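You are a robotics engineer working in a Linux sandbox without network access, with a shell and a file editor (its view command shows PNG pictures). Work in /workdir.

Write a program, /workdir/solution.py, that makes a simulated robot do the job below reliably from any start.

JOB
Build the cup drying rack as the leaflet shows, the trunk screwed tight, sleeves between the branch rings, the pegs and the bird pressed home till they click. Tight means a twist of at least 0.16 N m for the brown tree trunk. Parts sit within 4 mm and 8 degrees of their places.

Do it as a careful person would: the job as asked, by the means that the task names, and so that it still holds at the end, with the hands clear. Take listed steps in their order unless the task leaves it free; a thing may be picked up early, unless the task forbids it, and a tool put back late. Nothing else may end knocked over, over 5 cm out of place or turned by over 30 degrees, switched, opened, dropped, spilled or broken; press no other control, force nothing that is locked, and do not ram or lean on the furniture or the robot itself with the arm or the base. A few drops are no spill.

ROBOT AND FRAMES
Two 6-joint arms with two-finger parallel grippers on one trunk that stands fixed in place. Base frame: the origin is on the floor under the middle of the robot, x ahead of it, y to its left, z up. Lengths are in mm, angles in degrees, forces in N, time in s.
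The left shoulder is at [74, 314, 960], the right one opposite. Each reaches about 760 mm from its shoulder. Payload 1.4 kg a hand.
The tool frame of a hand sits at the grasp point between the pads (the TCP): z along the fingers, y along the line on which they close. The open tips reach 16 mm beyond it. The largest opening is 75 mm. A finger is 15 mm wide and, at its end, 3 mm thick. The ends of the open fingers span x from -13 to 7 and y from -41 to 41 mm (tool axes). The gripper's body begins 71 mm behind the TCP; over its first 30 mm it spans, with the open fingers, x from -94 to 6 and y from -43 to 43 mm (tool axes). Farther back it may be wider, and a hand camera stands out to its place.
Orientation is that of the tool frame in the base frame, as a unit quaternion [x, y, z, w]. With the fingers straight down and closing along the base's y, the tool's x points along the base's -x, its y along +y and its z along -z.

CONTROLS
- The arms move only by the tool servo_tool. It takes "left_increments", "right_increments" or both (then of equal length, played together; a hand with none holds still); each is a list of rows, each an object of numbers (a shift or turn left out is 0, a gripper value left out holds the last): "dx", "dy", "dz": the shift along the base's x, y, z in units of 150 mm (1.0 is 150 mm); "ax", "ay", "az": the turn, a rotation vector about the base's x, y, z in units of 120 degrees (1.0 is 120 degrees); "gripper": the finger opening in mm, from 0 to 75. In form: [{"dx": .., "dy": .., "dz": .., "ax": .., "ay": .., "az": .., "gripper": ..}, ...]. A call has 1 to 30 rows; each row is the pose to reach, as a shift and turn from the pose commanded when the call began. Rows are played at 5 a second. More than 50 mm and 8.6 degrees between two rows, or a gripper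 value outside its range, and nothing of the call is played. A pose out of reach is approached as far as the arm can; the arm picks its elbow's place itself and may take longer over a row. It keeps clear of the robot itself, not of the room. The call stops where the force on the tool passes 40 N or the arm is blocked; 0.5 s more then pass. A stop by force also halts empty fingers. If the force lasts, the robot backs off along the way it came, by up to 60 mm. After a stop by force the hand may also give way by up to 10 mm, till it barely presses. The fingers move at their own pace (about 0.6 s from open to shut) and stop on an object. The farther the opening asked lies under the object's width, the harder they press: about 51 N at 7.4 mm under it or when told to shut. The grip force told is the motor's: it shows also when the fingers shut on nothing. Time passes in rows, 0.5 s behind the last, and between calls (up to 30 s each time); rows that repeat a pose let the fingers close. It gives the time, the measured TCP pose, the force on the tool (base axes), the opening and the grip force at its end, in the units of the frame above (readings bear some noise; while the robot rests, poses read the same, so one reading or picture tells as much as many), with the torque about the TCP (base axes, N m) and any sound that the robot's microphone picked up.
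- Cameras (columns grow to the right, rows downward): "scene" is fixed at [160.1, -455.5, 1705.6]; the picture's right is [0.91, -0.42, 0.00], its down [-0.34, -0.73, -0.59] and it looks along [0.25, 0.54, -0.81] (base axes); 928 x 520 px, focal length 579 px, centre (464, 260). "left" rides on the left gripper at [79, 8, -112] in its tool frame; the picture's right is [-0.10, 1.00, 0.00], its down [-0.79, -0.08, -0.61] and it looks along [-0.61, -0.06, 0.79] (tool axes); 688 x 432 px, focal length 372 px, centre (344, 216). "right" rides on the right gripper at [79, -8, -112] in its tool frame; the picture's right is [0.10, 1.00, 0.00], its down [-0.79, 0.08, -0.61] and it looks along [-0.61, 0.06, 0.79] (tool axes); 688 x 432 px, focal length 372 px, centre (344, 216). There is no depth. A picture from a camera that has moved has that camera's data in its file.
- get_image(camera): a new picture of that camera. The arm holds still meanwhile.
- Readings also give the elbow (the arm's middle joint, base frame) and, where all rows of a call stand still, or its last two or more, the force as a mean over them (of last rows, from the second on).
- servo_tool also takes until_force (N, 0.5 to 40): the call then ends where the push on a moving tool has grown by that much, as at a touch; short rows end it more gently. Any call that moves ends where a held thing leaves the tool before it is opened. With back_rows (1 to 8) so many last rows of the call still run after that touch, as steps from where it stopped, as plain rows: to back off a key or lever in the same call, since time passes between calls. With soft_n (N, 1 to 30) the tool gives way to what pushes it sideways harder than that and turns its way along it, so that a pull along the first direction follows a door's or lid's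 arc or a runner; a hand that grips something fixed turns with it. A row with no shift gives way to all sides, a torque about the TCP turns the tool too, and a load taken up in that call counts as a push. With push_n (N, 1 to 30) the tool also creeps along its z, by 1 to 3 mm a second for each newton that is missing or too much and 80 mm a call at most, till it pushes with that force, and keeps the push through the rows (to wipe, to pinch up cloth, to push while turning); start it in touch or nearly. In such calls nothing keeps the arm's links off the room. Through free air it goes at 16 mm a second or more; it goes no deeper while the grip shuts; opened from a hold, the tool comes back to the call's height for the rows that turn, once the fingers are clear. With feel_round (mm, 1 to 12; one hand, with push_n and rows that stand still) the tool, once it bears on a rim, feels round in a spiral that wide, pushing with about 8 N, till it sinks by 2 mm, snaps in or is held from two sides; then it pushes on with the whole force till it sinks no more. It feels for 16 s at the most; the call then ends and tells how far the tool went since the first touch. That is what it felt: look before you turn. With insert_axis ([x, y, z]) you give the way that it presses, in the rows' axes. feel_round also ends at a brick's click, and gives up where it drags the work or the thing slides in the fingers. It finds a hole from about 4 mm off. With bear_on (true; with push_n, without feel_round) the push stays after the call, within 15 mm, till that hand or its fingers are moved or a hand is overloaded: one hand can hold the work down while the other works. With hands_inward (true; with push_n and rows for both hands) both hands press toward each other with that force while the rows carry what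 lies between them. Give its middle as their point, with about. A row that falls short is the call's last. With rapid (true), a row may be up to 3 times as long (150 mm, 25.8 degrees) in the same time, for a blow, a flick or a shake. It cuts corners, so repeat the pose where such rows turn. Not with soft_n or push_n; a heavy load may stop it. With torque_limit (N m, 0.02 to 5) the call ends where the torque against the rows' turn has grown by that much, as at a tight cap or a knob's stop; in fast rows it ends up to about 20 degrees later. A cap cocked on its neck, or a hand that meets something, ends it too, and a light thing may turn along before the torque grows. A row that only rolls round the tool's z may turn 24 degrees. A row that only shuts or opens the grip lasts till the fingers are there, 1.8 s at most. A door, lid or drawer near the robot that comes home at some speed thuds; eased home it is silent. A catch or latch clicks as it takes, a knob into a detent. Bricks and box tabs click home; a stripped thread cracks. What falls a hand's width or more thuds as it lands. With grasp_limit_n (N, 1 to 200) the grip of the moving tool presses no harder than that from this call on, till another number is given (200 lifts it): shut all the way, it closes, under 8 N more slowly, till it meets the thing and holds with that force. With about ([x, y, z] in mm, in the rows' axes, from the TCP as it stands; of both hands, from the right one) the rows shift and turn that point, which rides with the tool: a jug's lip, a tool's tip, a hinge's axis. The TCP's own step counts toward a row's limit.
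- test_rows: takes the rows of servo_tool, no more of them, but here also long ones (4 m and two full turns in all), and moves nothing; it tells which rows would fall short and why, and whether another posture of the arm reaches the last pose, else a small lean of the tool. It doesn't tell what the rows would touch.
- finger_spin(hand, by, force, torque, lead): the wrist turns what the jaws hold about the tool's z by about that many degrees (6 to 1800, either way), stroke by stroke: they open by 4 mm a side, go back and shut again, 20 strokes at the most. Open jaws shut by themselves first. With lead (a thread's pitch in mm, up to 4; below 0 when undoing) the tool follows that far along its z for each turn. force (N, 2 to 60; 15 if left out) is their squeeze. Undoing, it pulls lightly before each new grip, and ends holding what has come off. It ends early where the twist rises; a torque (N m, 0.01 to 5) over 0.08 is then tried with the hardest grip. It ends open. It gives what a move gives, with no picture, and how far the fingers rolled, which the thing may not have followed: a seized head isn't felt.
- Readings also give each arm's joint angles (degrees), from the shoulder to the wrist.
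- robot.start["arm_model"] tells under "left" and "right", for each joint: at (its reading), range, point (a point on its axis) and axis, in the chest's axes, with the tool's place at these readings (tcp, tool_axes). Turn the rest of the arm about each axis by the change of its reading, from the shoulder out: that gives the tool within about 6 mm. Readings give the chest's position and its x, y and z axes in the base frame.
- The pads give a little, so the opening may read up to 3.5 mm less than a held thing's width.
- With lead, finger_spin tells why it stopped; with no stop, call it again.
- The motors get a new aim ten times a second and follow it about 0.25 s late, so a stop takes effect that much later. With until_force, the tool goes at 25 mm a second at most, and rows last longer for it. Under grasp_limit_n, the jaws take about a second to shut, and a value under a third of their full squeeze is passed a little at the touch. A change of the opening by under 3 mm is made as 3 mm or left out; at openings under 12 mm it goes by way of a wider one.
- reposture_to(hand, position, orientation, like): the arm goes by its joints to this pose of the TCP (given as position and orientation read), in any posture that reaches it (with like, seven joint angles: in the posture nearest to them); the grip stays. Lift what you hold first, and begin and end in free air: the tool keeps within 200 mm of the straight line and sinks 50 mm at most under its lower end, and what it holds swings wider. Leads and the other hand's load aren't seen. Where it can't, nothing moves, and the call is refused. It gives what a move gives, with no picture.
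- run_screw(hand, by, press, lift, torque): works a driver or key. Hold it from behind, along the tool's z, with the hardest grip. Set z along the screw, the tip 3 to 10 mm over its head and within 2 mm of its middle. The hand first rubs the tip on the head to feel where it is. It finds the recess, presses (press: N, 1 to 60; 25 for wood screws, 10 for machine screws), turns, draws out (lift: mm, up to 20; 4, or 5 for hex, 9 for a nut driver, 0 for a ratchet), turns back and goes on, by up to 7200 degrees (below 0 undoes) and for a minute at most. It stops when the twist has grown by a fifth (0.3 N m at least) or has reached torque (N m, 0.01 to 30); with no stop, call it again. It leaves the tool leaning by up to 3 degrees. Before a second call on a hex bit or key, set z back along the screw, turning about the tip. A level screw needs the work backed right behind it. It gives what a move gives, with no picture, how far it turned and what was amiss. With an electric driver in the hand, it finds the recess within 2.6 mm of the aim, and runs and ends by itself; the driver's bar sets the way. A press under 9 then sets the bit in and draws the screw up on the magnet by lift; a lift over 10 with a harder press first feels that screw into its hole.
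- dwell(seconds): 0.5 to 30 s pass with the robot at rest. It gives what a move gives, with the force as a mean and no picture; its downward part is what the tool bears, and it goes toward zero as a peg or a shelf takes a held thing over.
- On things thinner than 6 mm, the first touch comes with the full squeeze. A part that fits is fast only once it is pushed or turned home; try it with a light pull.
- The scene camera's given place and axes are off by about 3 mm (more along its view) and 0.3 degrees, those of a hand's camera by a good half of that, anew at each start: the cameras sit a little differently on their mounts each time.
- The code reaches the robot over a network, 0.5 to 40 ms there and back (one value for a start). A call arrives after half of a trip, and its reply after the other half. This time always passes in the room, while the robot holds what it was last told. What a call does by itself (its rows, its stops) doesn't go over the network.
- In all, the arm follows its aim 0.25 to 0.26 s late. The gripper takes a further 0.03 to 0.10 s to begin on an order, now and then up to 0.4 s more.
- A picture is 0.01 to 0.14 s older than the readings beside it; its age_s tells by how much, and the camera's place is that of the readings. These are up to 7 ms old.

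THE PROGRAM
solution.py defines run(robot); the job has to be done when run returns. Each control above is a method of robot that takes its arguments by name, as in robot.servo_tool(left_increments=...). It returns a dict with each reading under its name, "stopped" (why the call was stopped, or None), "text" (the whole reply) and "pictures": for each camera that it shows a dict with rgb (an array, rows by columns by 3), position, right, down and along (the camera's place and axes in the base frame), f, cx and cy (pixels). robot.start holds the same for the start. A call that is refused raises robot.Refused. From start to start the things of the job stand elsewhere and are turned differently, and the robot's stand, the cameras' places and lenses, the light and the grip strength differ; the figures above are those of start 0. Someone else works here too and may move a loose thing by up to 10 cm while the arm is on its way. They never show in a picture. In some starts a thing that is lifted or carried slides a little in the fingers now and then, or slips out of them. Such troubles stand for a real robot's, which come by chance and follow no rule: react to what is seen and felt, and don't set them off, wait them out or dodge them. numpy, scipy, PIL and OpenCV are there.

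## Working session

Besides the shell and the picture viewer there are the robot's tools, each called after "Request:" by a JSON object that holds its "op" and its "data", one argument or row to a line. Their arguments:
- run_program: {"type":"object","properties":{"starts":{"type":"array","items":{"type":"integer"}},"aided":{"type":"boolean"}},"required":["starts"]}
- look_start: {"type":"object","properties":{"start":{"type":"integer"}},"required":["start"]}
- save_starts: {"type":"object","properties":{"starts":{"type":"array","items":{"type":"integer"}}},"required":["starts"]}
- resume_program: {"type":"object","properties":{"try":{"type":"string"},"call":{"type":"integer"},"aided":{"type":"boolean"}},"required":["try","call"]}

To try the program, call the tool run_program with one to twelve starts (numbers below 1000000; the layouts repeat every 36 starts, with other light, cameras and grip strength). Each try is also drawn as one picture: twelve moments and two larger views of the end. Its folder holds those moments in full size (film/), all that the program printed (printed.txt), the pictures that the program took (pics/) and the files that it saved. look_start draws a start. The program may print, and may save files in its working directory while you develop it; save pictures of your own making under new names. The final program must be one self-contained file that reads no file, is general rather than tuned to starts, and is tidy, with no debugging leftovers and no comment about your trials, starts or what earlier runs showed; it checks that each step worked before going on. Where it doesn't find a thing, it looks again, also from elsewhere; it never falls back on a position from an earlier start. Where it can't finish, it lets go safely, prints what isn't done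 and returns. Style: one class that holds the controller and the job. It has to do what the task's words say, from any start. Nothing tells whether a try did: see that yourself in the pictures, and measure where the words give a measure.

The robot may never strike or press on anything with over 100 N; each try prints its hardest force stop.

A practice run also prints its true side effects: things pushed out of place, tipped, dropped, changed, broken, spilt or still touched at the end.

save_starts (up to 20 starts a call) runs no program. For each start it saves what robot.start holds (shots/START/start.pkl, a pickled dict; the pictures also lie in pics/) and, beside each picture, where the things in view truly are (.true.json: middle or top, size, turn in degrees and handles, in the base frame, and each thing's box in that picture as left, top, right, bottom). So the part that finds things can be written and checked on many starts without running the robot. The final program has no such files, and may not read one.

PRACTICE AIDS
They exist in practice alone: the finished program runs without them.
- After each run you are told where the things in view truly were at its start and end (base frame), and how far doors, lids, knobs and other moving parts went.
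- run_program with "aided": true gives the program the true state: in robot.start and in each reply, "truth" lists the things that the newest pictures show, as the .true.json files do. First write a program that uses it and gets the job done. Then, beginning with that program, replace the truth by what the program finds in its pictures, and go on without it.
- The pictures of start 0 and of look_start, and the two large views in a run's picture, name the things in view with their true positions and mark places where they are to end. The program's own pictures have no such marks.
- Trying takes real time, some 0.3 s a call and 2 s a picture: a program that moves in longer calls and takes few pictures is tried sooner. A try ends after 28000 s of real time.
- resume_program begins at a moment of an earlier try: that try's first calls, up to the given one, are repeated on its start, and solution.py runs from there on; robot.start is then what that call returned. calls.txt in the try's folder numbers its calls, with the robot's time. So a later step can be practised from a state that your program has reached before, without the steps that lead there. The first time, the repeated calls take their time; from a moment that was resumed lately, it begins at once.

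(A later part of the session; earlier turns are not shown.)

```bash
cd /workdir/dev; cat vis.py kit.py dbg.py harness.py
```

```text
# ---------------------------------------------------------------- pictures

# hue, half width of the hue band (degrees), least saturation
COLOURS = {"lawn": (90, 22, 0.22), "yellow": (49, 11, 0.50), "teal": (173, 24, 0.40), "green": (110, 27, 0.40),
           "orange": (29, 13, 0.55), "brown": (33, 14, 0.52), "pink": (346, 22, 0.22), "red": (4, 14, 0.55),
           "blue": (209, 18, 0.45), "purple": (274, 24, 0.25)}
SWELL = 0.4  # pixels by which blur may swell an outline


def ramp(value, low, high):
    return np.clip((value - low) / (high - low), 0, 1)


def likeness(rgb, colour):
    """How much each pixel of a float picture looks like a named colour, from 0 to 1."""
    hue, saturation, value = np.moveaxis(cv2.cvtColor(rgb, cv2.COLOR_RGB2HSV), -1, 0)
    if colour == "white":
        return ramp(saturation, 0.50, 0.35) * ramp(value, 35, 60)
    if colour == "black":
        return ramp(value / np.percentile(value, 92), 0.36, 0.26)
    middle, width, least = COLOURS[colour]
    return (ramp(np.abs(wrap(hue - middle)), width + 4, width - 4)
            * ramp(saturation, least - 0.08, least + 0.08) * ramp(value, 22, 42))


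def make_view(picture, pose):
    rgb = cv2.GaussianBlur(np.asarray(picture["rgb"], np.float32), (0, 0), 0.7)
    return SimpleNamespace(rgb=rgb, pose=pose, f=picture["f"], centre=np.array([picture["cx"], picture["cy"]]) - 0.5,
                           hidden=np.zeros(rgb.shape[:2], np.uint8))


def pixels(view, seen):
    """Pixels of points that are given in the camera's frame."""
    return view.centre + view.f * seen[..., :2] / np.maximum(seen[..., 2:], 5.0)


def project(view, points):
    return pixels(view, apply(inv(view.pose), points))


def on_level(view, pixel, z):
    """Where the rays through pixels meet the level at height z."""
    pixel = np.asarray(pixel, float)
    ray = np.concatenate([(pixel - view.centre) / view.f, np.ones(pixel.shape[:-1] + (1,))], -1) @ view.pose[:3, :3].T
    return view.pose[:3, 3] + ray * (z - view.pose[2, 3]) / np.minimum(ray[..., 2:], -1e-3)


def paint(view, solids, pose, grow=0):
    """Mask of the pixels that solids cover."""
    mask = np.zeros(view.rgb.shape[:2], np.uint8)
    to_camera = inv(view.pose) @ pose
    for solid in solids:
        seen = apply(to_camera, solid)
        if seen[:, 2].max() > 10:
            cv2.fillConvexPoly(mask, cv2.convexHull(np.round(8 * pixels(view, seen)).astype(np.int32)), 1, shift=3)
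    return cv2.dilate(mask, np.ones((2 * grow + 1, 2 * grow + 1), np.uint8)) if grow else mask


def pick_out(mask, pixel, outside):
    col, row = np.round(pixel).astype(int).T
    inside = (col >= 2) & (row >= 2) & (col < mask.shape[1] - 2) & (row < mask.shape[0] - 2)
    return np.where(inside, mask[np.where(inside, row, 0), np.where(inside, col, 0)], outside)


def outline(view, shape, pose, hidden, most=None):
    """The visible edges of a shape: points in its own frame, and their outward directions in the picture."""
    to_camera = inv(view.pose) @ pose
    points, normals = [np.empty((0, 3))], [np.empty((0, 2))]
    for solid in shape.solids:
        seen = apply(to_camera, solid)
        if seen[:, 2].min() < 15:
            continue
        flat = pixels(view, seen)
        hull = cv2.convexHull(flat.astype(np.float32), returnPoints=False).ravel()
        following = np.roll(hull, -1)
        side = flat[following] - flat[hull]
        length = norm(side, axis=1) + 1e-9
        ends = np.cumsum(length)
        along = np.arange(1.0, ends[-1], max(2.5, ends[-1] / 200))
        k = np.searchsorted(ends, along)
        part = (1 - (ends[k] - along) / length[k])[:, None]
        points.append(solid[hull[k]] * (1 - part) + solid[following[k]] * part)
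        normals.append(np.column_stack([side[k, 1], -side[k, 0]]) / length[k, None])
    points, normals = np.vstack(points), np.vstack(normals)
    if shape.solids:
        free = pick_out(paint(view, shape.solids, pose), pixels(view, apply(to_camera, points)) + 2.2 * normals, 1) == 0
        points, normals = points[free], normals[free]
    if len(shape.marks):
        spots, ways = shape.marks[:, :3], shape.marks[:, 3:]
        flat = pixels(view, apply(to_camera, spots))
        side = pixels(view, apply(to_camera, spots + 0.1 * np.cross(Z, ways))) - flat
        across = np.column_stack([side[:, 1], -side[:, 0]]) / (norm(side, axis=1, keepdims=True) + 1e-9)
        across *= np.sign(((pixels(view, apply(to_camera, spots + 0.1 * ways)) - flat) * across).sum(1))[:, None]
        points, normals = np.vstack([points, spots]), np.vstack([normals, across])
    if hidden is None:
        return points[::1 + len(points) // most], normals[::1 + len(points) // most]
    seen = apply(to_camera, points)
    free = (pick_out(hidden, pixels(view, seen), 1) == 0) & (seen[:, 2] > 15)
    return points[free], normals[free]


def find_edges(view, flat, normals, reach, colour, keep=4):
    """The likeliest edges of a colour along each normal: their offsets in pixels and their weights."""
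    steps = np.arange(-reach - 6, reach + 3.01, 0.5)
    grid = (flat[:, None] + steps[None, :, None] * normals[:, None]).astype(np.float32)
    side = np.column_stack([normals[:, 1], -normals[:, 0]]).astype(np.float32)[:, None]
    rgb = sum(cv2.remap(view.rgb, grid + k * side, None, cv2.INTER_LINEAR, borderMode=cv2.BORDER_REPLICATE)
              for k in (-1, 0, 1)) / 3

    def at(values, distance):
        """Values that many pixels outside each candidate edge."""
        return np.roll(values, -int(2 * distance), axis=1)[:, 12:-6]

    before, here, after = (norm(at(rgb, k + 1) - at(rgb, k - 1), axis=-1) for k in (-0.5, 0, 0.5))
    like, contrast = likeness(rgb, colour), here / (at(rgb, 0).mean(-1) + 25)
    # Towards its outline a glossy part takes on the tint of what is near it.
    inner, outer = np.max([at(like, -1.5), at(like, -2.5), 0.8 * at(like, -4), 0.6 * at(like, -6)], axis=0), at(like, 2.5)
    if colour == "teal":  # between the fingers it looks black
        inner = np.maximum(inner, 0.8 * ramp(at(rgb, -2.5).max(-1), 36, 26))
    if colour == "white":
        pale = rgb.min(-1) / (rgb.max(-1) + 5)
        inner, outer = np.maximum(inner, ramp(at(pale, -2) - at(pale, 2), 0.05, 0.15)), 0.0
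    weight = ((here >= before) & (here > after)) * contrast ** 2 / (contrast ** 2 + 0.09 ** 2) * inner * (1 - 0.5 * outer)
    offset = steps[12:-6] + 0.25 * (before - after) / np.minimum(before - 2 * here + after, -1e-6)
    best = np.argsort(-weight, axis=1)[:, :keep]
    return np.take_along_axis(offset, best, 1), np.take_along_axis(weight, best, 1)


def spread(shifts, turns, frame=np.eye(4)):
    """Doubt about a pose, as a factor of its covariance: standard shifts along and turns about the axes of a frame."""
    factor = np.zeros((6, 6))
    factor[:3, :3], factor[3:, 3:] = frame[:3, :3] * shifts, frame[:3, :3] * turns
    factor[:3, 3:] = np.cross(frame[:3, 3], np.radians(factor[3:, 3:]).T).T
    return factor


def summed(*doubts):
    both = np.hstack(doubts)
    return np.linalg.cholesky(both @ both.T + 1e-9 * np.eye(6))


def rarity(normals):
    """Weights, one in all, under which the ends of a long outline count for nearly as much as its sides."""
    weights = 1 / np.sqrt((normals @ normals.T > 0.92).sum(1))
    return weights / weights.sum()


def best_guess(slope, offset, weight, range_px, draws):
    """The state that brings most of an outline onto edges. Each round draws its guesses like the best of the last."""
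    slope, offset, weight = (np.float32(values) for values in (slope, offset, weight))
    dice, size = np.random.default_rng(0), slope.shape[1]
    trials = 1.3 * dice.standard_normal((draws, size))
    trials[0] = 0
    for width in np.geomspace(max(1.5, range_px / 3), 1.2, 4):
        miss = (np.float32(trials) @ slope.T)[..., None] - offset
        score = (weight * np.exp(-0.5 * (miss / np.float32(width)) ** 2)).max(-1).sum(-1) - 0.005 * (trials ** 2).sum(1)
        best = trials[np.argsort(-score)[:24]]
        factor = np.linalg.cholesky(0.5 * np.cov(best.T) + 0.002 * np.eye(size))
        trials = np.vstack([best, best[dice.integers(12, size=draws // 2)] + dice.standard_normal((draws // 2, size)) @ factor.T])
    return best[0]


def fit(view, shape, pose, doubt, hidden=None, draws=1500):
    """Moves a shape, within the doubt about its pose, till its outline lies on the picture's edges.

    Gives the pose, the share of the outline that found an edge, the number of such points and the doubt left.
    """
    hidden = view.hidden if hidden is None else hidden
    result = SimpleNamespace(pose=pose, share=0.0, score=0.0, count=0, doubt=doubt, swell=0.0)
    doubt = np.column_stack([doubt, np.zeros(6)])  # the last unknown is how far blur swells the outline
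    state, size = np.zeros(doubt.shape[1]), doubt.shape[1]
    for stage, widths in enumerate(((2.0, 1.5), (1.5, 1.0, 0.8), (0.8, 0.6, 0.6))):
        now = pose @ to_pose(doubt @ state)
        points, normals = outline(view, shape, now, hidden)
        if len(points) < 12:
            return result
        nearby = inv(view.pose) @ pose @ to_pose((state + 0.01 * np.vstack([np.zeros(size), np.eye(size)])) @ doubt.T)
        flats = pixels(view, apply(nearby, points))
        slope = ((flats[1:] - flats[0]) * normals).sum(-1).T / 0.01
        range_px = np.median(norm(slope, axis=1))
        reach = int(np.clip(3 * range_px, 4, 30)) if stage == 0 else 4
        slope[:, -1] = SWELL
        offset, weight = find_edges(view, flats[0] + SWELL * state[-1] * normals, normals, reach, shape.colour, 6 if stage == 0 else 3)
        step = np.zeros(size)
        if stage == 0 and range_px > 0.7:
            some = slice(None, None, 1 + len(points) // 160)
            step = best_guess(slope[some], offset[some], weight[some] * rarity(normals[some])[:, None], range_px, draws)
        for width in widths:
            miss = offset - (slope @ step)[:, None]
            trust = weight * np.exp(-0.25 * (miss / width) ** 2)
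            best = np.arange(len(miss)), trust.argmax(1)
            weights = trust[best] * min(1.0, 150 / len(points))
            normal = slope.T @ (slope * weights[:, None]) + np.eye(size)
            step = np.linalg.solve(normal, slope.T @ (weights * offset[best]) - state)
        state = state + step
    found = (weight * (np.abs(offset - (slope @ step)[:, None]) < 1.2)).max(1) > 0.3
    return SimpleNamespace(pose=pose @ to_pose(doubt @ state), share=found.mean(), count=int(found.sum()),
                           score=found @ rarity(normals),
                           doubt=doubt[:, :-1] @ np.linalg.cholesky(inv(normal)[:-1, :-1]), swell=SWELL * state[-1])


def proposals(view, shape, rests, wanted, count):
    """Poses at which a shape may rest: its outline is slid over the parts of the picture that have its colour.

    rests are the ways of resting, as poses over the origin; wanted tells which places count.
    """
    like = likeness(view.rgb, shape.colour) * (view.hidden == 0)
    soft = cv2.GaussianBlur(view.rgb, (0, 0), 0.8)
    level = soft.mean(-1, keepdims=True) + 25
    slopes = [cv2.Sobel(soft, cv2.CV_32F, 1 - k, k) / (4 * level) for k in (0, 1)]
    edges = np.stack([norm(np.cos(a) * slopes[0] + np.sin(a) * slopes[1], axis=-1) for a in np.arange(8) * np.pi / 8])
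    edges = np.where(view.hidden, 0.3, edges ** 2 / (edges ** 2 + 0.12 ** 2)).astype(np.float32)
    like = np.where(view.hidden, 1.0, like).astype(np.float32)
    size = np.array(like.shape[::-1])
    slides = np.stack(np.meshgrid(*[np.arange(-24, 25, 2)] * 2), -1).reshape(-1, 2)
    cells = cv2.resize(like * (view.hidden == 0), tuple(size // 40), interpolation=cv2.INTER_AREA)
    middle, found = shape.points.mean(0), []
    for cell in np.argwhere(cells > 0.02):
        seed = (cell[::-1] + 0.5) * size / (size // 40)
        for rest in rests:
            centre = apply(rest, middle)
            places = on_level(view, seed + slides, centre[2]) - centre
            if not wanted(places[len(slides) // 2] + centre):
                continue
            pose = shift(*places[len(slides) // 2]) @ rest
            points, normals = outline(view, shape, pose, None, 70)
            if len(points) < 20:
                continue
            flat = project(view, apply(pose, points))
            way = np.round(np.arctan2(normals[:, 1], normals[:, 0]) * 8 / np.pi).astype(int) % 8
            on, within, without = (np.round(flat + k * normals + slides[:, None]).astype(int) for k in (0, -2.5, 3))
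            inside = ((on > 3) & (on < size - 4)).all(-1)
            on, within, without = (np.clip(spots, 0, size - 1) for spots in (on, within, without))
            score = edges[way, on[..., 1], on[..., 0]] * like[within[..., 1], within[..., 0]]
            if shape.colour != "white":
                score *= 1 - 0.5 * like[without[..., 1], without[..., 0]]
            score = np.where(inside, score, 0.15).mean(1)
            found.append((score.max(), shift(*places[score.argmax()]) @ rest))
    chosen = []
    for score, pose in sorted(found, key=lambda entry: -entry[0]):
        if score > 0.25 and len(chosen) < count and all(
                norm(to_vector(inv(pose) @ other) * (1, 1, 1, 0.3, 0.3, 0.3)) > 8 for other in chosen):
            chosen.append(pose)
    return chosen


def top_down(view, values, z, xs, ys):
    """A map of picture values on the level z; 0 where that is hidden or out of view."""
    grid = np.stack([*np.meshgrid(xs, ys), np.full((len(ys), len(xs)), z)], -1)
    flat = project(view, grid).astype(np.float32)
    return cv2.remap(np.where(view.hidden, 0, values).astype(np.float32), flat, None, cv2.INTER_LINEAR)


def best_rectangle(chart, xs, ys, half, yaws):
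    """The place and yaw at which a rectangle covers the largest sum of a map."""
    cell, best = xs[1] - xs[0], (-np.inf, None)
    span = np.arange(-int(norm(half) / cell) - 1, int(norm(half) / cell) + 2) * cell
    grid = np.stack([*np.meshgrid(span, span), np.zeros((len(span),) * 2)], -1)
    for yaw in yaws:
        inside = ramp(half - np.abs(apply(turn(2, -yaw), grid)[..., :2]), -cell / 2, cell / 2).prod(-1)
        _, score, _, (col, row) = cv2.minMaxLoc(cv2.filter2D(chart, -1, inside, borderType=cv2.BORDER_CONSTANT))
        if score > best[0]:
            best = score, shift(xs[col], ys[row]) @ turn(2, yaw)
    return best[0] * cell ** 2 / (4 * half.prod()), best[1]


# ---------------------------------------------------------------- the kit and the leaflet

TABLE, TRAY_FLOOR, TRAY_RIM, BASE_TOP = 745.0, 749.0, 762.0, 765.0
TRAYS = {"left": ("purple", np.array([146.0, 108.5])), "right": ("black", np.array([146.0, 118.5]))}
TRUNK_TOP = 172.0
TIGHT = 0.16  # N m
IN_SIGHT = 33.0  # how far the tilt may swing a part's foot towards the camera before it leaves the picture


def kind(name, hand, shape, thick, pinch, depth, tilts, *, standing=None, period=5, gap=16.0,
         snaps=False, sides=(), slant=0.0, higher=0.0, shun=0.0):
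    """A sort of part and how it is handled.

    thick is its width between the pads, which hold it pinch above its foot and depth beyond the TCP; gap is the
    further opening on the way to it. tilts are the least, best and greatest tilt of the hand, and sides the yaws of
    the hand that fit its faces. It looks the same after a turn by period, and like standing where it stands.
    """
    least, best, most = tilts
    extra, tilt, yaw = np.meshgrid(np.unique([0.0, higher]), np.arange(least, most + 1, 5.0), np.arange(0, 360, 5.0),
                                   indexing="ij")
    height = np.clip(IN_SIGHT / np.sin(np.radians(tilt + 0.1)), *pinch) + extra
    grasps = shift(z=height) @ hand_down(yaw, tilt) @ shift(-shun * ramp(tilt, 20, 35), 0, -depth)
    fits, merit = np.isin(yaw, sides), -0.04 * np.abs(tilt - best) - 0.001 * (tilt - best) ** 2 - 0.12 * extra
    if not sides:
        limbs = shape.points[norm(shape.points[:, :2], axis=1) > thick / 2 + 4.5]
        room = hand_distance(hand, (thick, thick + gap), apply(inv(grasps), limbs)).min(-1, initial=9)
        fits, merit = room > 0.5, merit + 0.4 * np.minimum(room, 4)
    blind = inv(grasps)[..., 0, 3] - IN_SIGHT - 1
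    return SimpleNamespace(name=name, hand=hand, shape=shape, standing=standing or shape, thick=thick, gap=gap,
                           period=period, snaps=snaps, slant=slant, grasps=grasps, fits=fits, merit=merit, blind=blind)


TRUNK = kind("trunk", "right", trunk_model(), 11.6, (112, 112), 0, (5, 10, 45), gap=32)
YELLOW = kind("yellow peg", "left", peg_model("yellow", 61), 11.9, (47, 47), 0, (10, 22, 45), snaps=True,
              standing=peg_model("yellow", 61, planted=True))
TEAL = kind("teal peg", "left", peg_model("teal", 106), 11.9, (58, 86), 0, (10, 20, 45), snaps=True,
            standing=peg_model("teal", 106, planted=True))
HOOP = kind("hoop", "left", hoop_model(), 12, (64, 64), 0, (0, 12, 25), standing=hoop_model(planted=True), period=180,
            sides=(90, 270))
HOLDER = kind("holder", "right", tube_model("blue", 20, 52, 17), 40, (40, 40), 3, (0, 10, 35), slant=13.0)
GREEN, ORANGE, PINK = (kind(colour + " ring", "right", ring_model(colour, reach), 28, (10.5, 10.5), 10.5, (0, 15, 40), period=90, shun=3)
                       for colour, reach in (("green", 47.0), ("orange", 39.4), ("pink", 31.4)))
SLEEVE = kind("sleeve", "right", tube_model("brown", 11, 20, 6.3), 22, (14, 14), 9, (0, 15, 45))
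BIRD = kind("bird", "right", bird_model(), 22.4, (13, 13), 6, (0, 15, 50), period=360, snaps=True, higher=13.0)

# Each step: the part, its place on the base, the height at which it enters and the height at which it sits.
LEAFLET = ([(TRUNK, STUD, 16.0, 6.0)]
           + [(YELLOW, hole, 0.0, -11.5) for hole in YELLOW_HOLES]
           + [(TEAL, hole, 0.0, -11.5) for hole in TEAL_HOLES]
           + [(HOOP, place, 0.0, -12.0) for place in HOOP_PLACES]
           + [(HOLDER, WELL, 0.0, -12.0)]
           + [(part, STUD, TRUNK_TOP, seat) for part, seat in
              ((GREEN, 80.0), (SLEEVE, 94.0), (ORANGE, 114.0), (SLEEVE, 128.0), (PINK, 148.0), (BIRD, 162.0))])

FRICTION_LAG = np.array([0.35, 1.45, 0.7, 1.25, 1.1, 0.7])  # degrees by which each joint trails its aim
STIFFNESS = np.array([80.0, 80.0, 80.0, 10.0, 10.0, 10.0])  # N m per radian
SHOULDER_ONLY = np.eye(6)[1]
STAND_FRONT, STAND_TOP = 166.0, 868.0  # the plate that carries the arms


def tray_rim(hand):
    """Points along the rim of a hand's tray."""
    corners = (TRAYS[hand][1] - 3) * np.array([(1, 1), (-1, 1), (-1, -1), (1, -1)])
    flat = np.linspace(corners, np.roll(corners, 1, axis=0), 60).reshape(-1, 2)
    return np.vstack([np.column_stack([flat, np.full(len(flat), z)]) for z in (TRAY_RIM - 6, TRAY_RIM)])


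def best_spin(sort, rating):
    """For each yaw of the hand on a part, the best rating among the yaws that the part's symmetry makes alike."""
    spins = rating.reshape(rating.shape[:-1] + (-1, sort.period // 5))
    return np.broadcast_to(spins.max(-2, keepdims=True), spins.shape).reshape(rating.shape).copy()


def slanted(grasp, slant):
    """The lean of a part towards the camera's side, given the hand's pose in the part's frame."""
    side = turn(2, yaw_of(grasp))
    return side @ turn(1, slant) @ inv(side)


def yield_under(hand, joints, point, force, twist=0.0):
    """How far the joints' aims must lead for the tool to exert a force at a point and a twist about the vertical."""
    slopes = jacobian(hand, joints, point)
    return np.degrees((np.degrees(slopes[:3].T @ force) / 1000 + slopes[5] * twist) / STIFFNESS)


np.set_printoptions(precision=2, suppress=True, linewidth=200)
def overlay(view, items, scale=2, crop=None, hidden=None):
    im = cv2.resize(np.clip(view.rgb, 0, 255).astype('u1')[:, :, ::-1], None, fx=scale, fy=scale, interpolation=cv2.INTER_CUBIC).copy()
    allp = []
    for shape, pose in items:
        P, N = outline(view, shape, pose, view.hidden if hidden is None else hidden)
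        if not len(P): continue
        f = project(view, apply(pose, P)); allp.append(f)
        o, w = find_edges(view, f, N, 3, shape.colour, 3)
        ok = (w * (abs(o) < 1.2)).max(1) > .3
        for u, k in zip((f + .5) * scale, ok):
            cv2.circle(im, (int(u[0]), int(u[1])), 1 if scale > 2 else 0, (255, 0, 255) if k else (0, 0, 255), -1)
    if crop and allp:
        c = (np.vstack(allp).min(0) + np.vstack(allp).max(0)) / 2 * scale
        im = cv2.getRectSubPix(im, crop, (float(int(c[0])), float(int(c[1]))))
    return im
def tile(ims, cols, name='/workdir/z.png'):
    ims = list(ims)
    while len(ims) % cols: ims.append(np.zeros_like(ims[0]))
    cv2.imwrite(name, np.vstack([np.hstack(ims[i:i + cols]) for i in range(0, len(ims), cols)]))


import pickle, os, glob, time, traceback, io
class Counted:
    def __init__(self, robot, n=0):
        self._r, self.n, self.start, self.Refused = robot, n, robot.start, robot.Refused
    def __getattr__(self, name):
        f = getattr(self._r, name)
        def call(*a, **k):
            self.n += 1
            return f(*a, **k)
        return call
ALLK = {s[0].name: s[0] for s in LEAFLET}
class P_(pickle.Pickler):
    def persistent_id(self, o): return o.name if isinstance(o, SimpleNamespace) and hasattr(o, 'thick') and hasattr(o, 'merit') else None
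class U_(pickle.Unpickler):
    def persistent_load(self, n): return ALLK[n]
T0 = time.time(); LOGF = []; META = []
def _note(self, *a):
    if not LOGF: LOGF.append(open('log.txt', 'w'))
    print('%4d' % self.robot.n, *a, file=LOGF[0], flush=True)
def _keep(self, v):
    v.n = self.robot.n; META.append({**{k: x for k, x in vars(v).items() if k not in ('rgb', 'hidden')}, 'width': self.arms[v.hand].width, 'base': self.base, 'grasp': self.held and self.held.grasp, 'kind': self.held and self.held.kind.name, 'seated': [(p.kind.name, p.seat) for p in self.seated]})
    pickle.dump(META, open('meta.pkl', 'wb'))
def _show(self, v, items):
    cv2.imwrite('o%04d.jpg' % v.n, overlay(v, items, 1))
def _checkpoint(self, tag):
    d = {k: v for k, v in self.__dict__.items() if k not in ('robot', 'reply', 'view', 'items', 'items2')}
    P_(open(f'state_{self.robot.n}.pkl', 'wb')).dump(d); self.note('CHECKPOINT', tag, 't=%.0f' % (time.time() - T0))
RackBuilder.note, RackBuilder.keep, RackBuilder.show, RackBuilder.checkpoint, RackBuilder.stop = _note, _keep, _show, _checkpoint, 99
RackBuilder.skip = ()
def restore(robot, folder, n):
    B = RackBuilder.__new__(RackBuilder); B.__dict__.update(U_(open(f'/workdir/runs/{folder}/state_{n}.pkl', 'rb')).load())
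    B.robot = Counted(robot, n); B.read(robot.start); return B
def guarded(B, f):
    try: f()
    except Exception as e:
        B.note('CRASH', traceback.format_exc()[-900:]); print('CRASH', B.robot.n, repr(e))
    print('seated', len(B.seated), 'calls', B.robot.n, 'real %.0f' % (time.time() - T0))
TRUTHS = []
_old_getattr = Counted.__getattr__
def _ga(self, name):
    f = _old_getattr(self, name)
    def call(*a, **k):
        r = f(*a, **k)
        if name == 'get_image' and 'truth' in r:
            TRUTHS.append((self.n, r['truth'])); pickle.dump(TRUTHS, open('truth.pkl', 'wb'))
        return r
    return call
Counted.__getattr__ = _ga
def score(B):
    r = B.robot.get_image(camera='scene')
    if 'truth' not in r: return
    T = list(r['truth']); names = {t['name'] for t in T}
    for n, tr in TRUTHS[::-1]:
        new = [t for t in tr if t['name'] not in names]; T += new; names |= {t['name'] for t in new}
    b = [t for t in T if 'base' in t['name']][0]; base = shift(*b['centre'][:2], 0) @ turn(2, b['yaw'])
    W = {'trunk': [(*STUD, 852)], 'yellow': [(*h, 784) for h in YELLOW_HOLES], 'teal': [(*h, 807) for h in TEAL_HOLES], 'hoop': [(*h, 788) for h in HOOP_PLACES],
         'holder': [(*WELL, 779)], 'green branch': [(*STUD, 858)], 'orange': [(*STUD, 892)], 'pink': [(*STUD, 926)], 'sleeve': [(*STUD, 869), (*STUD, 903)], 'bird': [(*STUD, 944.5)]}
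    bad, info = [], []
    for t in T:
        k = [k for k in W if k in t['name']]
        if not k: continue
        k = k[-1]; p = apply(inv(base), t['centre']); e = min((p - w for w in W[k]), key=norm)
        y = wrap(t['yaw'] - b['yaw'], 90) if k in ('green branch', 'orange', 'pink', 'bird', 'hoop') else 0
        s = '%s %s y%.0f t%s' % (k[:6], e.round().astype(int).tolist(), y, t.get('tilt'))
        if k in ('green branch', 'orange', 'pink', 'bird'): info.append('%s%.0f' % (k[0], y))
        if k == 'bird': info.append(str(e.round().astype(int).tolist()))
        if norm(e) > (3.2 if k != 'bird' else 6) or abs(y) > 6 or t.get('tilt', 0) > 5: bad.append(s)
    B.note('SCORE', len(T), 'BAD' if bad else 'ok', bad, *info)
```

```bash
cd /workdir/dev; cat geo.py shapes.py; cat m0.py b2.py b3.py b1.py M.py S.py ov.sh lg.sh
```

```text
"""Builds the cup drying rack with two soft arms, guided by the cameras on the hands."""
from types import SimpleNamespace

import cv2
import numpy as np
from scipy.optimize import least_squares
from scipy.spatial import ConvexHull, cKDTree
from scipy.spatial.transform import Rotation

# ---------------------------------------------------------------- rigid motions (mm, degrees)

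X, Y, Z = np.eye(3)


def shift(x=0.0, y=0.0, z=0.0):
    """Translation; the arguments may be arrays."""
    x, y, z = np.broadcast_arrays(x, y, z)
    pose = np.tile(np.eye(4), x.shape + (1, 1))
    pose[..., :3, 3] = np.stack([x, y, z], -1)
    return pose


def turn(axis, angle):
    """Rotation about the x (0), y (1) or z (2) axis; the angle may be an array."""
    angle = np.radians(angle)
    i, j = (axis + 1) % 3, (axis + 2) % 3
    pose = np.tile(np.eye(4), np.shape(angle) + (1, 1))
    pose[..., i, i] = pose[..., j, j] = np.cos(angle)
    pose[..., j, i] = np.sin(angle)
    pose[..., i, j] = -np.sin(angle)
    return pose


def to_pose(vector):
    """Pose from a shift and a rotation vector."""
    vector = np.asarray(vector, float)
    pose = shift(*np.moveaxis(vector[..., :3], -1, 0))
    pose[..., :3, :3] = Rotation.from_rotvec(vector[..., 3:], degrees=True).as_matrix()
    return pose


def to_vector(pose):
    spin = Rotation.from_matrix(pose[..., :3, :3]).as_rotvec(degrees=True)
    return np.concatenate([pose[..., :3, 3], spin], -1)


def apply(pose, points):
    points = np.asarray(points, float)
    if points.ndim == 1:
        return pose[..., :3, :3] @ points + pose[..., :3, 3]
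    return points @ np.swapaxes(pose[..., :3, :3], -1, -2) + pose[..., None, :3, 3]


inv = np.linalg.inv
norm = np.linalg.norm


def wrap(angle, period=360.0):
    return (angle + period / 2) % period - period / 2


def yaw_of(pose):
    return bearing(pose[..., 0])


def bearing(way):
    return np.degrees(np.arctan2(way[..., 1], way[..., 0]))


def lean_of(pose):
    return np.degrees(np.arccos(np.clip(pose[..., 2, 2], -1, 1)))


def upright(pose):
    """The pose with its lean taken out."""
    return shift(*pose[:3, 3]) @ turn(2, yaw_of(pose))


def hand_down(yaw, tilt=0.0):
    """Fingers down, the camera behind them as seen along the yaw, the tips tilted ahead."""
    return turn(2, yaw) @ turn(1, 180.0 - np.asarray(tilt, float))


def between(first, last, fractions):
    """Poses on the straight way from one pose to another."""
    fractions = np.asarray(fractions, float)[:, None]
    step = to_vector(inv(first) @ last)
    return first @ to_pose(fractions * step)


# ---------------------------------------------------------------- the arms

HANDS = ("left", "right")
OTHER = {"left": "right", "right": "left"}
ARM_FOOT = {"left": np.array([60.0, 300.0, 960.0]), "right": np.array([60.0, -300.0, 960.0])}
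SHOULDER, UPPER_ARM, FOREARM, FOREARM_BEND, WRIST = 20.0, 264.0, 252.24, 13.76, 74.0
TCP_OFFSET = np.array([44.0, 0.0, 166.3])
JOINT_LOW = np.array([-148.0, -88.0, 20.0, -88.0, -88.0, -118.0])
JOINT_HIGH = np.array([148.0, 118.0, 175.0, 88.0, 88.0, 118.0])


def forward(hand, joints):
    """Tool pose for joint angles: swing, shoulder, elbow, wrist pitch, wrist yaw, roll."""
    swing, shoulder, elbow, pitch, yaw, roll = np.moveaxis(np.asarray(joints, float), -1, 0)
    return (shift(*ARM_FOOT[hand]) @ turn(2, swing) @ shift(SHOULDER)
            @ turn(1, shoulder) @ shift(z=UPPER_ARM)
            @ turn(1, elbow - FOREARM_BEND) @ shift(z=FOREARM)
            @ turn(1, pitch + FOREARM_BEND) @ shift(z=WRIST)
            @ turn(0, yaw) @ turn(2, roll) @ shift(*TCP_OFFSET))


def inverse(hand, pose):
    """Joint angles for a tool pose; beyond the reach the elbow angle falls under its limit."""
    wrist = apply(pose, -TCP_OFFSET) - ARM_FOOT[hand]
    swing = np.degrees(np.arctan2(wrist[..., 1], wrist[..., 0]))
    rot = (turn(2, -swing) @ pose)[..., :3, :3]
    yaw = -np.arcsin(np.clip(rot[..., 1, 2], -1, 1))
    total = np.arctan2(rot[..., 0, 2], rot[..., 2, 2]) % (2 * np.pi)
    roll = np.arctan2(rot[..., 1, 0], rot[..., 1, 1])
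    out = np.hypot(wrist[..., 0], wrist[..., 1]) - SHOULDER - WRIST * np.sin(total)
    up = wrist[..., 2] - WRIST * np.cos(total)
    cosine = (out ** 2 + up ** 2 - UPPER_ARM ** 2 - FOREARM ** 2) / (2 * UPPER_ARM * FOREARM)
    bend = np.arccos(np.clip(cosine, -1, 1)) - np.maximum(cosine - 1, 0)
    shoulder = np.arctan2(out, up) - np.arctan2(FOREARM * np.sin(bend), UPPER_ARM + FOREARM * np.cos(bend))
    shoulder, bend, total, yaw, roll = map(np.degrees, (shoulder, bend, total, yaw, roll))
    elbow = bend + FOREARM_BEND
    return np.stack([swing, shoulder, elbow, total - shoulder - elbow, yaw, roll], -1)


def joint_room(joints):
    """Degrees left to the nearest joint limit."""
    return np.minimum(joints - JOINT_LOW, JOINT_HIGH - joints).min(-1)


def jacobian(hand, joints, point=(0.0, 0.0, 0.0)):
    """Shift (mm) and turn (degrees) of a point of the tool per degree of each joint."""
    poses = forward(hand, np.vstack([joints, joints + 0.01 * np.eye(6)]))
    places = apply(poses, point)
    spins = to_vector(poses[1:] @ inv(poses[0]))[:, 3:]
    return np.hstack([places[1:] - places[0], spins]).T / 0.01


def measured(hand, reply):
    """The joint angles that agree best with a reply's joint readings and its tool pose."""
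    side = -1 if hand == "left" else 1
    joints = (np.delete(reply[hand + "_joint angles"], 2) - (0, 0, 0, 0, 90, 0)) * (side, 1, 1, 1, side, side)
    pose, guess = shift(*reply[hand + "_position"]), forward(hand, joints)
    pose[:3, :3] = Rotation.from_quat(reply[hand + "_orientation"]).as_matrix()
    weights = np.array([0.4, 0.4, 0.4, 0.6, 0.6, 0.6])
    slopes = jacobian(hand, joints) * weights[:, None]
    error = np.append(pose[:3, 3] - guess[:3, 3], to_vector(pose @ inv(guess))[3:]) * weights
    return joints + np.linalg.solve(slopes.T @ slopes + np.eye(6), slopes.T @ error)


def stepped(hand, first, last, length, angle, least=1):
    """Joint angles on the way from first to last, in steps that shift and turn the tool by no more than that."""
    poses = forward(hand, np.linspace(first, last, 5))
    steps = to_vector(inv(poses[:-1]) @ poses[1:])
    count = 4 * max(norm(steps[:, :3], axis=1).max() / length, norm(steps[:, 3:], axis=1).max() / angle)
    return np.linspace(first, last, max(least, int(np.ceil(count))) + 1)[1:]


def raised(hand, joints, height, pull):
    """Joint angles with the tool higher and drawn in towards the arm's foot."""
    pose = forward(hand, joints)
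    inward = ARM_FOOT[hand][:2] - pose[:2, 3]
    return inverse(hand, shift(*(pull * inward / norm(inward)), height) @ pose)


# ---------------------------------------------------------------- shapes, as unions of convex solids

def circle(radius, z=0.0, x=0.0, y=0.0, count=36):
    angle = np.arange(count) * 2 * np.pi / count
    return np.column_stack([x + radius * np.cos(angle), y + radius * np.sin(angle), np.full(count, float(z))])


def lathe(*profile):
    """Convex solid of revolution from (height, radius) pairs."""
    return np.vstack([circle(radius, z) for z, radius in profile])


def ball(centre, radius, count=140):
    k = np.arange(count) + 0.5
    z = 1 - 2 * k / count
    ring = np.sqrt(1 - z * z)
    return np.asarray(centre) + 1.012 * np.asarray(radius) * np.column_stack(
        [ring * np.cos(2.39996 * k), ring * np.sin(2.39996 * k), z])


def wire(points, radius):
    return [np.vstack([ball(a, radius, 90), ball(b, radius, 90)]) for a, b in zip(points, points[1:])]


def box(xs, ys, zs):
    return np.array([(x, y, z) for x in xs for y in ys for z in zs], float)


def rim(radius, z=0.0, x=0.0, y=0.0, count=20):
    """Edge of a hole: points, and directions that lead from the material into the hole."""
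    return np.hstack([circle(radius, z, x, y, count), -circle(1.0, count=count)])


def ledge(first, last, outward, count):
    return np.hstack([np.linspace(first, last, count), np.tile(outward, (count, 1))])


def cloud(solids, cell=4.0):
    """Points all over the skins of solids."""
    points = [np.empty((0, 3))]
    for solid in solids:
        ends = solid[ConvexHull(solid).simplices]
        points.append(np.linspace(ends[:, 0], ends[:, 1], 24).reshape(-1, 3))
    points = np.vstack(points)
    return points[np.unique(np.round(points / cell), axis=0, return_index=True)[1]]


def model(colour, solids=(), marks=()):
    return SimpleNamespace(colour=colour, solids=list(solids), marks=np.vstack([np.empty((0, 6)), *marks]),
                           points=cloud(solids))


def peg_model(colour, length, pin=11.0, pin_r=3.6, collar_r=7.3, collar=2.5, r=5.95, planted=False):
    solids = [lathe((pin, collar_r), (pin + collar, collar_r)), np.vstack([circle(r, pin), ball((0, 0, length - r), r)])]
    return model(colour, solids + ([] if planted else [lathe((0, pin_r - 0.8), (1.2, pin_r), (pin, pin_r))]))


def trunk_model(foot_r=14.0, grip=14.0, cone_r=10.6, shoulder=80.0, r=5.8, top=172.0):
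    return model("brown", [lathe((0, foot_r), (grip, foot_r), (shoulder, cone_r)),
                           lathe((shoulder, r), (top - 1.5, r), (top, r - 1.5))])


def ring_model(colour, reach, elbow=0.75, hub_r=14.0, hub=13.5, root_z=6.2, elbow_z=10.1, tip_z=23.7, r=3.14, tip_r=4.16, hole=6.3):
    solids = [lathe((0, hub_r), (hub, hub_r))]
    for angle in (45, 135, 225, 315):
        path = apply(turn(2, angle), [(hub_r - 1, 0, root_z), (elbow * reach, 0, elbow_z), (reach, 0, tip_z)])
        solids += wire(path, r) + [ball(path[-1], tip_r)]
    return model(colour, solids, [rim(hole, hub)])


def tube_model(colour, r, height, hole, edge=0.7):
    return model(colour, [lathe((0, r - edge), (edge, r), (height - edge, r), (height, r - edge))], [rim(hole, height, count=30)])


def hoop_model(planted=False, r=3.15, bend=18.0, top=62.0, half=6.0, length=11.0, low=54.3, high=70.7, edge=2.7):
    angle = np.radians(np.arange(0, 91, 22.5))
    side = [(0, 35, 11.5 + r)] + [(0, 35 - bend + bend * np.cos(a), top - bend + bend * np.sin(a)) for a in angle]
    path = np.array(side + [(0, -y, z) for _, y, z in side[::-1]])
    low, high = np.array([-half, -length, low]), np.array([half, length, high])
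    block = np.vstack([box(*zip(low + cut, high - cut)) for cut in edge * (1 - np.eye(3))])
    pins = [lathe((0, 1.7), (1.5, 2.7), (14, 2.7)) + (0, y, 0) for y in (-35, 35)]
    return model("white", wire(path, r) + [block] + ([] if planted else pins))


def bird_model():
    tail = apply(shift(7, 0, 20.5) @ turn(1, -18), box((0, 12.6), (-2.9, 2.9), (-2, 2)))
    return model("red", [np.vstack([lathe((0, 11), (14, 11)), ball((0, 0, 15.5), 11.4, 300)]),
                         ball((-5.2, 0, 28.2), 7.1), tail])


def posed(shape, pose):
    """The same shape, described in another frame."""
    marks = np.hstack([apply(pose, shape.marks[:, :3]), shape.marks[:, 3:] @ pose[:3, :3].T])
    return SimpleNamespace(colour=shape.colour, solids=[apply(pose, solid) for solid in shape.solids], marks=marks,
                           points=apply(pose, shape.points))


# The base: origin in the middle of its top, x towards the pegs.
BASE_HALF = np.array([133.0, 88.0])
STUD, WELL, CLEARING = (14.0, 36.0), (14.0, -48.0), (-45.0, 0.0)
YELLOW_HOLES, TEAL_HOLES = ([(x, y) for y in (-60.0, -20.0, 20.0, 60.0)] for x in (70.0, 112.0))
HOOP_PLACES = [(x, 0.0) for x in (-31.0, -58.0, -85.0, -112.0)]
BASE_EDGE = model("lawn", marks=([ledge((-124, 85 * s, 0), (124, 85 * s, 0), (0, s, 0), 50) for s in (-1, 1)]
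                                 + [ledge((130 * s, -79, 0), (130 * s, 79, 0), (s, 0, 0), 34) for s in (-1, 1)]))
BASE = model("lawn", marks=([rim(9.8, 0, x, y) for x, y in YELLOW_HOLES + TEAL_HOLES]
                            + [rim(3.1, 0, x, y, 12) for x, _ in HOOP_PLACES for y in (-35, 35)]
                            + [rim(20.5, 0, *WELL, 40), BASE_EDGE.marks]))

# A finger's cross sections: z, x from, x to, inner and outer y beyond half the opening.
FINGER = np.array([(16, -6, 6, 0, 3), (0, -17, 7, 0, 6), (-30, -45, 7.5, 1, 14), (-55, -92, 8, 2, 27),
                   (-68, -94, 8, 2, 27)], float)


def hand_solids(width):
    """Fingers and gripper body in the tool frame."""
    solids = [box((-94, 9), (-45, 45), (-95, -62))]
    for side in (-1, 1):
        cuts = [box(xs, side * (width / 2 + ys), (z,)) for z, xs, ys in zip(FINGER[:, 0], FINGER[:, 1:3], FINGER[:, 3:])]
        solids += [np.vstack(pair) for pair in zip(cuts, cuts[1:])]
    return solids


CAMERA_AT = {"left": np.array([87.0, 9.0, -123.0]), "right": np.array([87.0, -9.0, -123.0])}


def hand_distance(hand, widths, points, roll=0.0):
    """Distance of points, given in the tool frame, from the fingers, the gripper, the wrist and the camera.

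    The fingers count at one opening, or at all openings between two.
    """
    x, y, z = np.moveaxis(points, -1, 0)
    narrow, wide = np.broadcast_to(widths, 2)

    def beyond(value, low, high):
        return np.maximum(np.maximum(low - value, value - high), 0)

    back, front, inner, outer = (np.interp(-z, -FINGER[:, 0], FINGER[:, k]) for k in range(1, 5))
    finger = ((0.7 * np.maximum(back - x, 0) + np.maximum(x - front, 0)) ** 2
              + beyond(np.abs(y), narrow / 2 + inner, wide / 2 + outer) ** 2 + beyond(z, -68, 16) ** 2)
    body = beyond(x, -94, 8) ** 2 + beyond(y, -43, 43) ** 2 + beyond(z, -101, -66) ** 2
    wrist = beyond(np.hypot(x + 44, y), 0, 36) ** 2 + beyond(z, -275, -101) ** 2
    rod = np.sqrt(beyond(x, -20, 87) ** 2 + y ** 2 + (z + 124) ** 2) - 12
    camera = norm(points - CAMERA_AT[hand], axis=-1) - 21
    motor = norm(points + TCP_OFFSET + apply(turn(2, -roll), 58 * X), axis=-1) - 38
    return np.min([np.sqrt(np.min([finger, body, wrist], axis=0)), rod, camera, motor], axis=0)
exec(open('core.py').read())
RackBuilder.note=lambda *a:None
def mk(u,H,seated):
    B=RackBuilder.__new__(RackBuilder); B.held=H; B.seated=seated; B.base=u.base; B.arms={H.hand:SimpleNamespace(width=u.width)}; return B
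def take_fit(v,sort,pose): return fit(v, sort.standing, pose, spread((4, 4, 1.2), (0.6, 0.6, min(4, sort.period / 30))), draws=3000)
def held_fit(u,H,seated):
    B=mk(u,H,seated); B.see_held(u); import re; return max(map(float,re.findall(r'(?:held |w)([01]\.\d\d)',B.text2)))
import sys,collections
exec(open('M.py').read())
from multiprocessing import Pool
exec(open(sys.argv[1]).read())
R=pickle.load(open('bench.pkl','rb'))
def one(r):
    K=ALLK[r.kind]; v=ld(SimpleNamespace(**vars(r.take))); t0=time.time()
    f=take_fit(v,K,r.prior)
    g=r.held[0].grasp@inv(r.old)@f.pose; g[1,3]-=apply(g,r.pinch*Z)[1]
    H=SimpleNamespace(kind=K,hand=K.hand,grasp=g,prior=g,share=1.0,bias=np.zeros(3),doubt=summed(f.doubt,spread((0.5,1.5,0.5),(1.2,0.5,1.5),inv(g))))
    sh=[]
    for u in r.held:
        u=ld(SimpleNamespace(**vars(u))); seated=[SimpleNamespace(kind=ALLK[n],seat=s) for n,s in u.seated]
        sh.append(held_fit(u,H,seated))
    e=np.full(2,np.nan)
    if r.foot is not None:
        p=inv(r.foot)@H.grasp; e=(turn(2,-yaw_of(inv(r.foot)))[:3,:3]@p[:3,3])[:2]
    return r.kind,r.F[2:3]+r.F[9:]+':%d'%r.take.n,f.share,sh[-1],e,r.misses,time.time()-t0,f.pose,H.grasp
sel=[r for r in R if r.kind.split()[0] in sys.argv[2].split(',')]
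O=Pool(2).map(one,sel); pickle.dump((sel,O),open('b2out.pkl','wb'))
for k in sorted({o[0] for o in O}):
    o=[x for x in O if x[0]==k]; e=np.array([x[4] for x in o]); ok=~np.isnan(e[:,0])
    print(k,len(o),'take share',np.percentile([x[2] for x in o],[0,10,50]).round(2),'held',np.percentile([x[3] for x in o],[0,10,50]).round(2),'t %.1f'%np.mean([x[6] for x in o]))
    if ok.any():
        print('   err x mean %.2f sd %.2f'%(e[ok,0].mean(),e[ok,0].std()),'|x|',np.percentile(abs(e[ok,0]-np.median(e[ok,0])),[50,80,90,97]).round(1),'y sd %.2f'%e[ok,1].std(),'worst',[(x[1],round(x[4][0],1),x[5]) for x in sorted((x for x in o if not np.isnan(x[4][0])),key=lambda x:-abs(x[4][0]))[:6]])
exec(open('M.py').read())
sel,O=pickle.load(open('b2out.pkl','rb')); ims=[]; x0,y0,w,h,s=[int(a) for a in sys.argv[2:7]]
for key in sys.argv[1].split(','):
    r,o=[(r,o) for r,o in zip(sel,O) if o[1]==key][0]; K=ALLK[r.kind]
    for v,item in ((r.take,(K.standing,o[7])),(r.held[-1],(K.shape,r.held[-1].tool@o[8]))):
        im=overlay(ld(v),[item],s)[y0*s:(y0+h)*s,x0*s:(x0+w)*s].copy(); cv2.putText(im,'%s %.1f'%(key,o[4][0]),(3,15),0,.5,(0,0,0),2); ims.append(im)
tile(ims,int(sys.argv[7]))
# builds a benchmark of takes: views, priors and the true foot from the picture in which the part is in
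exec(open('S.py').read()); _m=open('M.py').read(); exec(_m[_m.index('def mviews'):])
import re
out=[]
for F in sorted(glob.glob('/workdir/runs/04[12]_start*')):
    F=os.path.basename(F); V=mviews(F)
    L=[l for l in open(f'/workdir/runs/{F}/log.txt').read().split('\n') if l]; cp=None
    for i,a in enumerate(L):
        if 'CHECKPOINT' in a: cp=int(a.split()[0])
        m=re.match(r' *\d+ take (hoop|teal peg|yellow peg|bird|sleeve) \[(.*?)\]',a)
        if not m: continue
        j=i+1
        while j<len(L) and not any(w in L[j] for w in ('TROUBLE','CHECK ',' take ')): j+=1
        seg=L[i:j]; K=ALLK[m[1]]
        if not any('lifted' in s for s in seg) or any('set down' in s for s in seg): continue
        B=state(F,cp); p=np.array([float(x) for x in m[2].split()])
        part=min([q for q in B.loose if q.kind is K],key=lambda q:norm(q.pose[:3,3]-p),default=None)
        if part is None or norm(part.pose[:3,3]-p)>1.5: continue
        s=[s for s in seg if ' seen ' in s][0]; d=np.array([float(x) for x in re.search(r'\[(.*?)\]',s)[1].split()])
        k=[k for k,s in enumerate(seg) if 'dropped' in s]
        if not k: continue
        hv=[int(s.split()[0]) for s in seg[:k[0]] if ' at [' in s or 'lifted' in s]
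        r=SimpleNamespace(F=F,kind=K.name,take=V[int(s.split()[0])],prior=part.pose,old=part.pose@to_pose(d),held=[V[n] for n in hv],last=V[int([s for s in seg[k[0]:] if ' at [' in s][0].split()[0])].grasp,
            misses=sum('MISS' in s for s in seg),good=j<len(L) and 'CHECK ' in L[j] and 'CHECK hoop 0.0' not in L[j],foot=None,slid=any('SLID' in s for s in seg),pinch=float(re.search(r'z (\d+)',a)[1]))
        if r.good and K in (HOOP,TEAL,YELLOW):
            n=int([s for s in seg if ' at [' in s][-1].split()[0]); v=ld(SimpleNamespace(**vars(V[n])))
            hid=v.hidden|paint(v,K.shape.solids,v.tool@v.grasp,3)
            for nm,s in v.seated: hid|=paint(v,ALLK[nm].standing.solids,v.base@s,4)
            foot=inv(v.base)@v.tool@v.grasp; cam=inv(v.base)@v.pose
            f=fit(v,BASE,v.base,summed(spread((2,2,3),(.4,.4,.8),foot),spread(.5,.3,cam)),hid,draws=3000)
            if f.share>.9: r.foot=inv(v.tool)@f.pose@shift(*LEAFLET[len(v.seated)][1],0); r.intool=v.tool
        out.append(r)
pickle.dump(out,open('bench.pkl','wb')); print(len(out))
import pickle,glob,time,sys,json
exec(''.join(open(f'/workdir/dev/{n}.py').read() for n in ('geo','shapes','vis','kit','dbg')))
ALLK = {s[0].name: s[0] for s in LEAFLET}
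def mviews(folder):
    M=pickle.load(open(f'/workdir/runs/{folder}/meta.pkl','rb'))
    files=sorted((f for f in glob.glob(f'/workdir/runs/{folder}/pics/*.png') if not os.path.basename(f).startswith('000') and 'scene' not in f),key=lambda f:int(os.path.basename(f).split('_')[0]))
    files=files[-len(M):]
    out={}
    for m,f in zip(M,files):
        v=SimpleNamespace(**m); v.file=f; out[v.n]=v
    return out
import os
def ld(v):
    v.raw=cv2.imread(v.file)[:,:,::-1]
    v.rgb=cv2.GaussianBlur(v.raw.astype('f4'),(0,0),0.7); v.hidden=np.zeros(v.rgb.shape[:2],'u1'); v.hidden=paint(v,hand_solids(v.width),v.tool,5); return v
def bgr(v,s=1): return cv2.resize(np.clip(v.rgb,0,255).astype('u1')[:,:,::-1],None,fx=s,fy=s,interpolation=cv2.INTER_AREA)
exec(''.join(open(f'/workdir/dev/{n}.py').read() for n in ('geo','shapes','vis','kit','core','dbg','harness')))
RackBuilder.note=lambda self,*a: print(*a)
RackBuilder.show=lambda *a: None
def state(folder,n):
    B = RackBuilder.__new__(RackBuilder); B.__dict__.update(U_(open(f'/workdir/runs/{folder}/state_{n}.pkl', 'rb')).load()); return B
#!/bin/bash
for d in /workdir/runs/$1_start*; do echo "== ${d##*/}"; grep -E "TROUBLE|GAVE|SCORE|CRASH|NEWS" $d/log.txt | grep -v "heard: snap$" | sed 's/  */ /g' | cut -c1-${2:-130} | uniq -f1; done
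#!/bin/bash
# lg.sh folder from to [width] [pattern to drop]
awk -v a=$2 -v b=$3 '$1+0>=a && $1+0<=b' /workdir/runs/$1/log.txt | grep -v "${5:-CHECKPOINT}" | sed 's/  */ /g; s/\[ /[/g; s/^ //; s/nan/_/g' | cut -c1-${4:-150}
```

```bash
cd /workdir/runs; ls | sed 's/_start.*//' | uniq -c | tr '\n' ';'; echo; grep -lE "left the tool|thud" */log.txt | while read f; do echo "== $f"; grep -E "left the tool|thud" $f | cut -c1-170 | head -3; done; grep -c SLID 04[12]*/log.txt | tr '\n' ' '
```

```text
      1 002;      1 004;      1 005;      1 006;      1 007;      1 008;      1 009;      1 010;      1 011;      1 012;      1 013;      1 014;      1 015;      1 016;      1 017;      1 018;      1 019;      1 020;      1 021;      1 022;      1 023;      6 024;      2 025;      1 026;      1 027;      1 028;      1 029;      1 030;      1 031;      1 032;      1 033;      1 034;      1 035;      8 036;      5 037;      4 038;     12 039;      2 040;     12 041;     12 042;      1 043;
== 039_start52/log.txt
 658 NEWS heard: thud
== 039_start64/log.txt
1039 NEWS heard: thud, thud
== 041_start57/log.txt
 633 NEWS heard: thud stopped in row 6 (right hand): the held thing left the tool; the commanded pose is now the measured one
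 633 TROUBLE the right arm stopped short (stopped in row 6 (right hand): the held thing left the tool; the commanded pose is now the measured one)
041_start38/log.txt:1 041_start39/log.txt:4 041_start45/log.txt:2 041_start50/log.txt:7 041_start51/log.txt:5 041_start52/log.txt:4 041_start55/log.txt:2 041_start57/log.txt:6 041_start62/log.txt:3 041_start64/log.txt:2 041_start68/log.txt:1 041_start69/log.txt:4 042_start39/log.txt:3 042_start45/log.txt:4 042_start46/log.txt:1 042_start47/log.txt:5 042_start50/log.txt:4 042_start52/log.txt:4 042_start53/log.txt:3 042_start57/log.txt:4 042_start58/log.txt:2 042_start68/log.txt:7 042_start69/log.txt:2 042_start70/log.txt:4 
```

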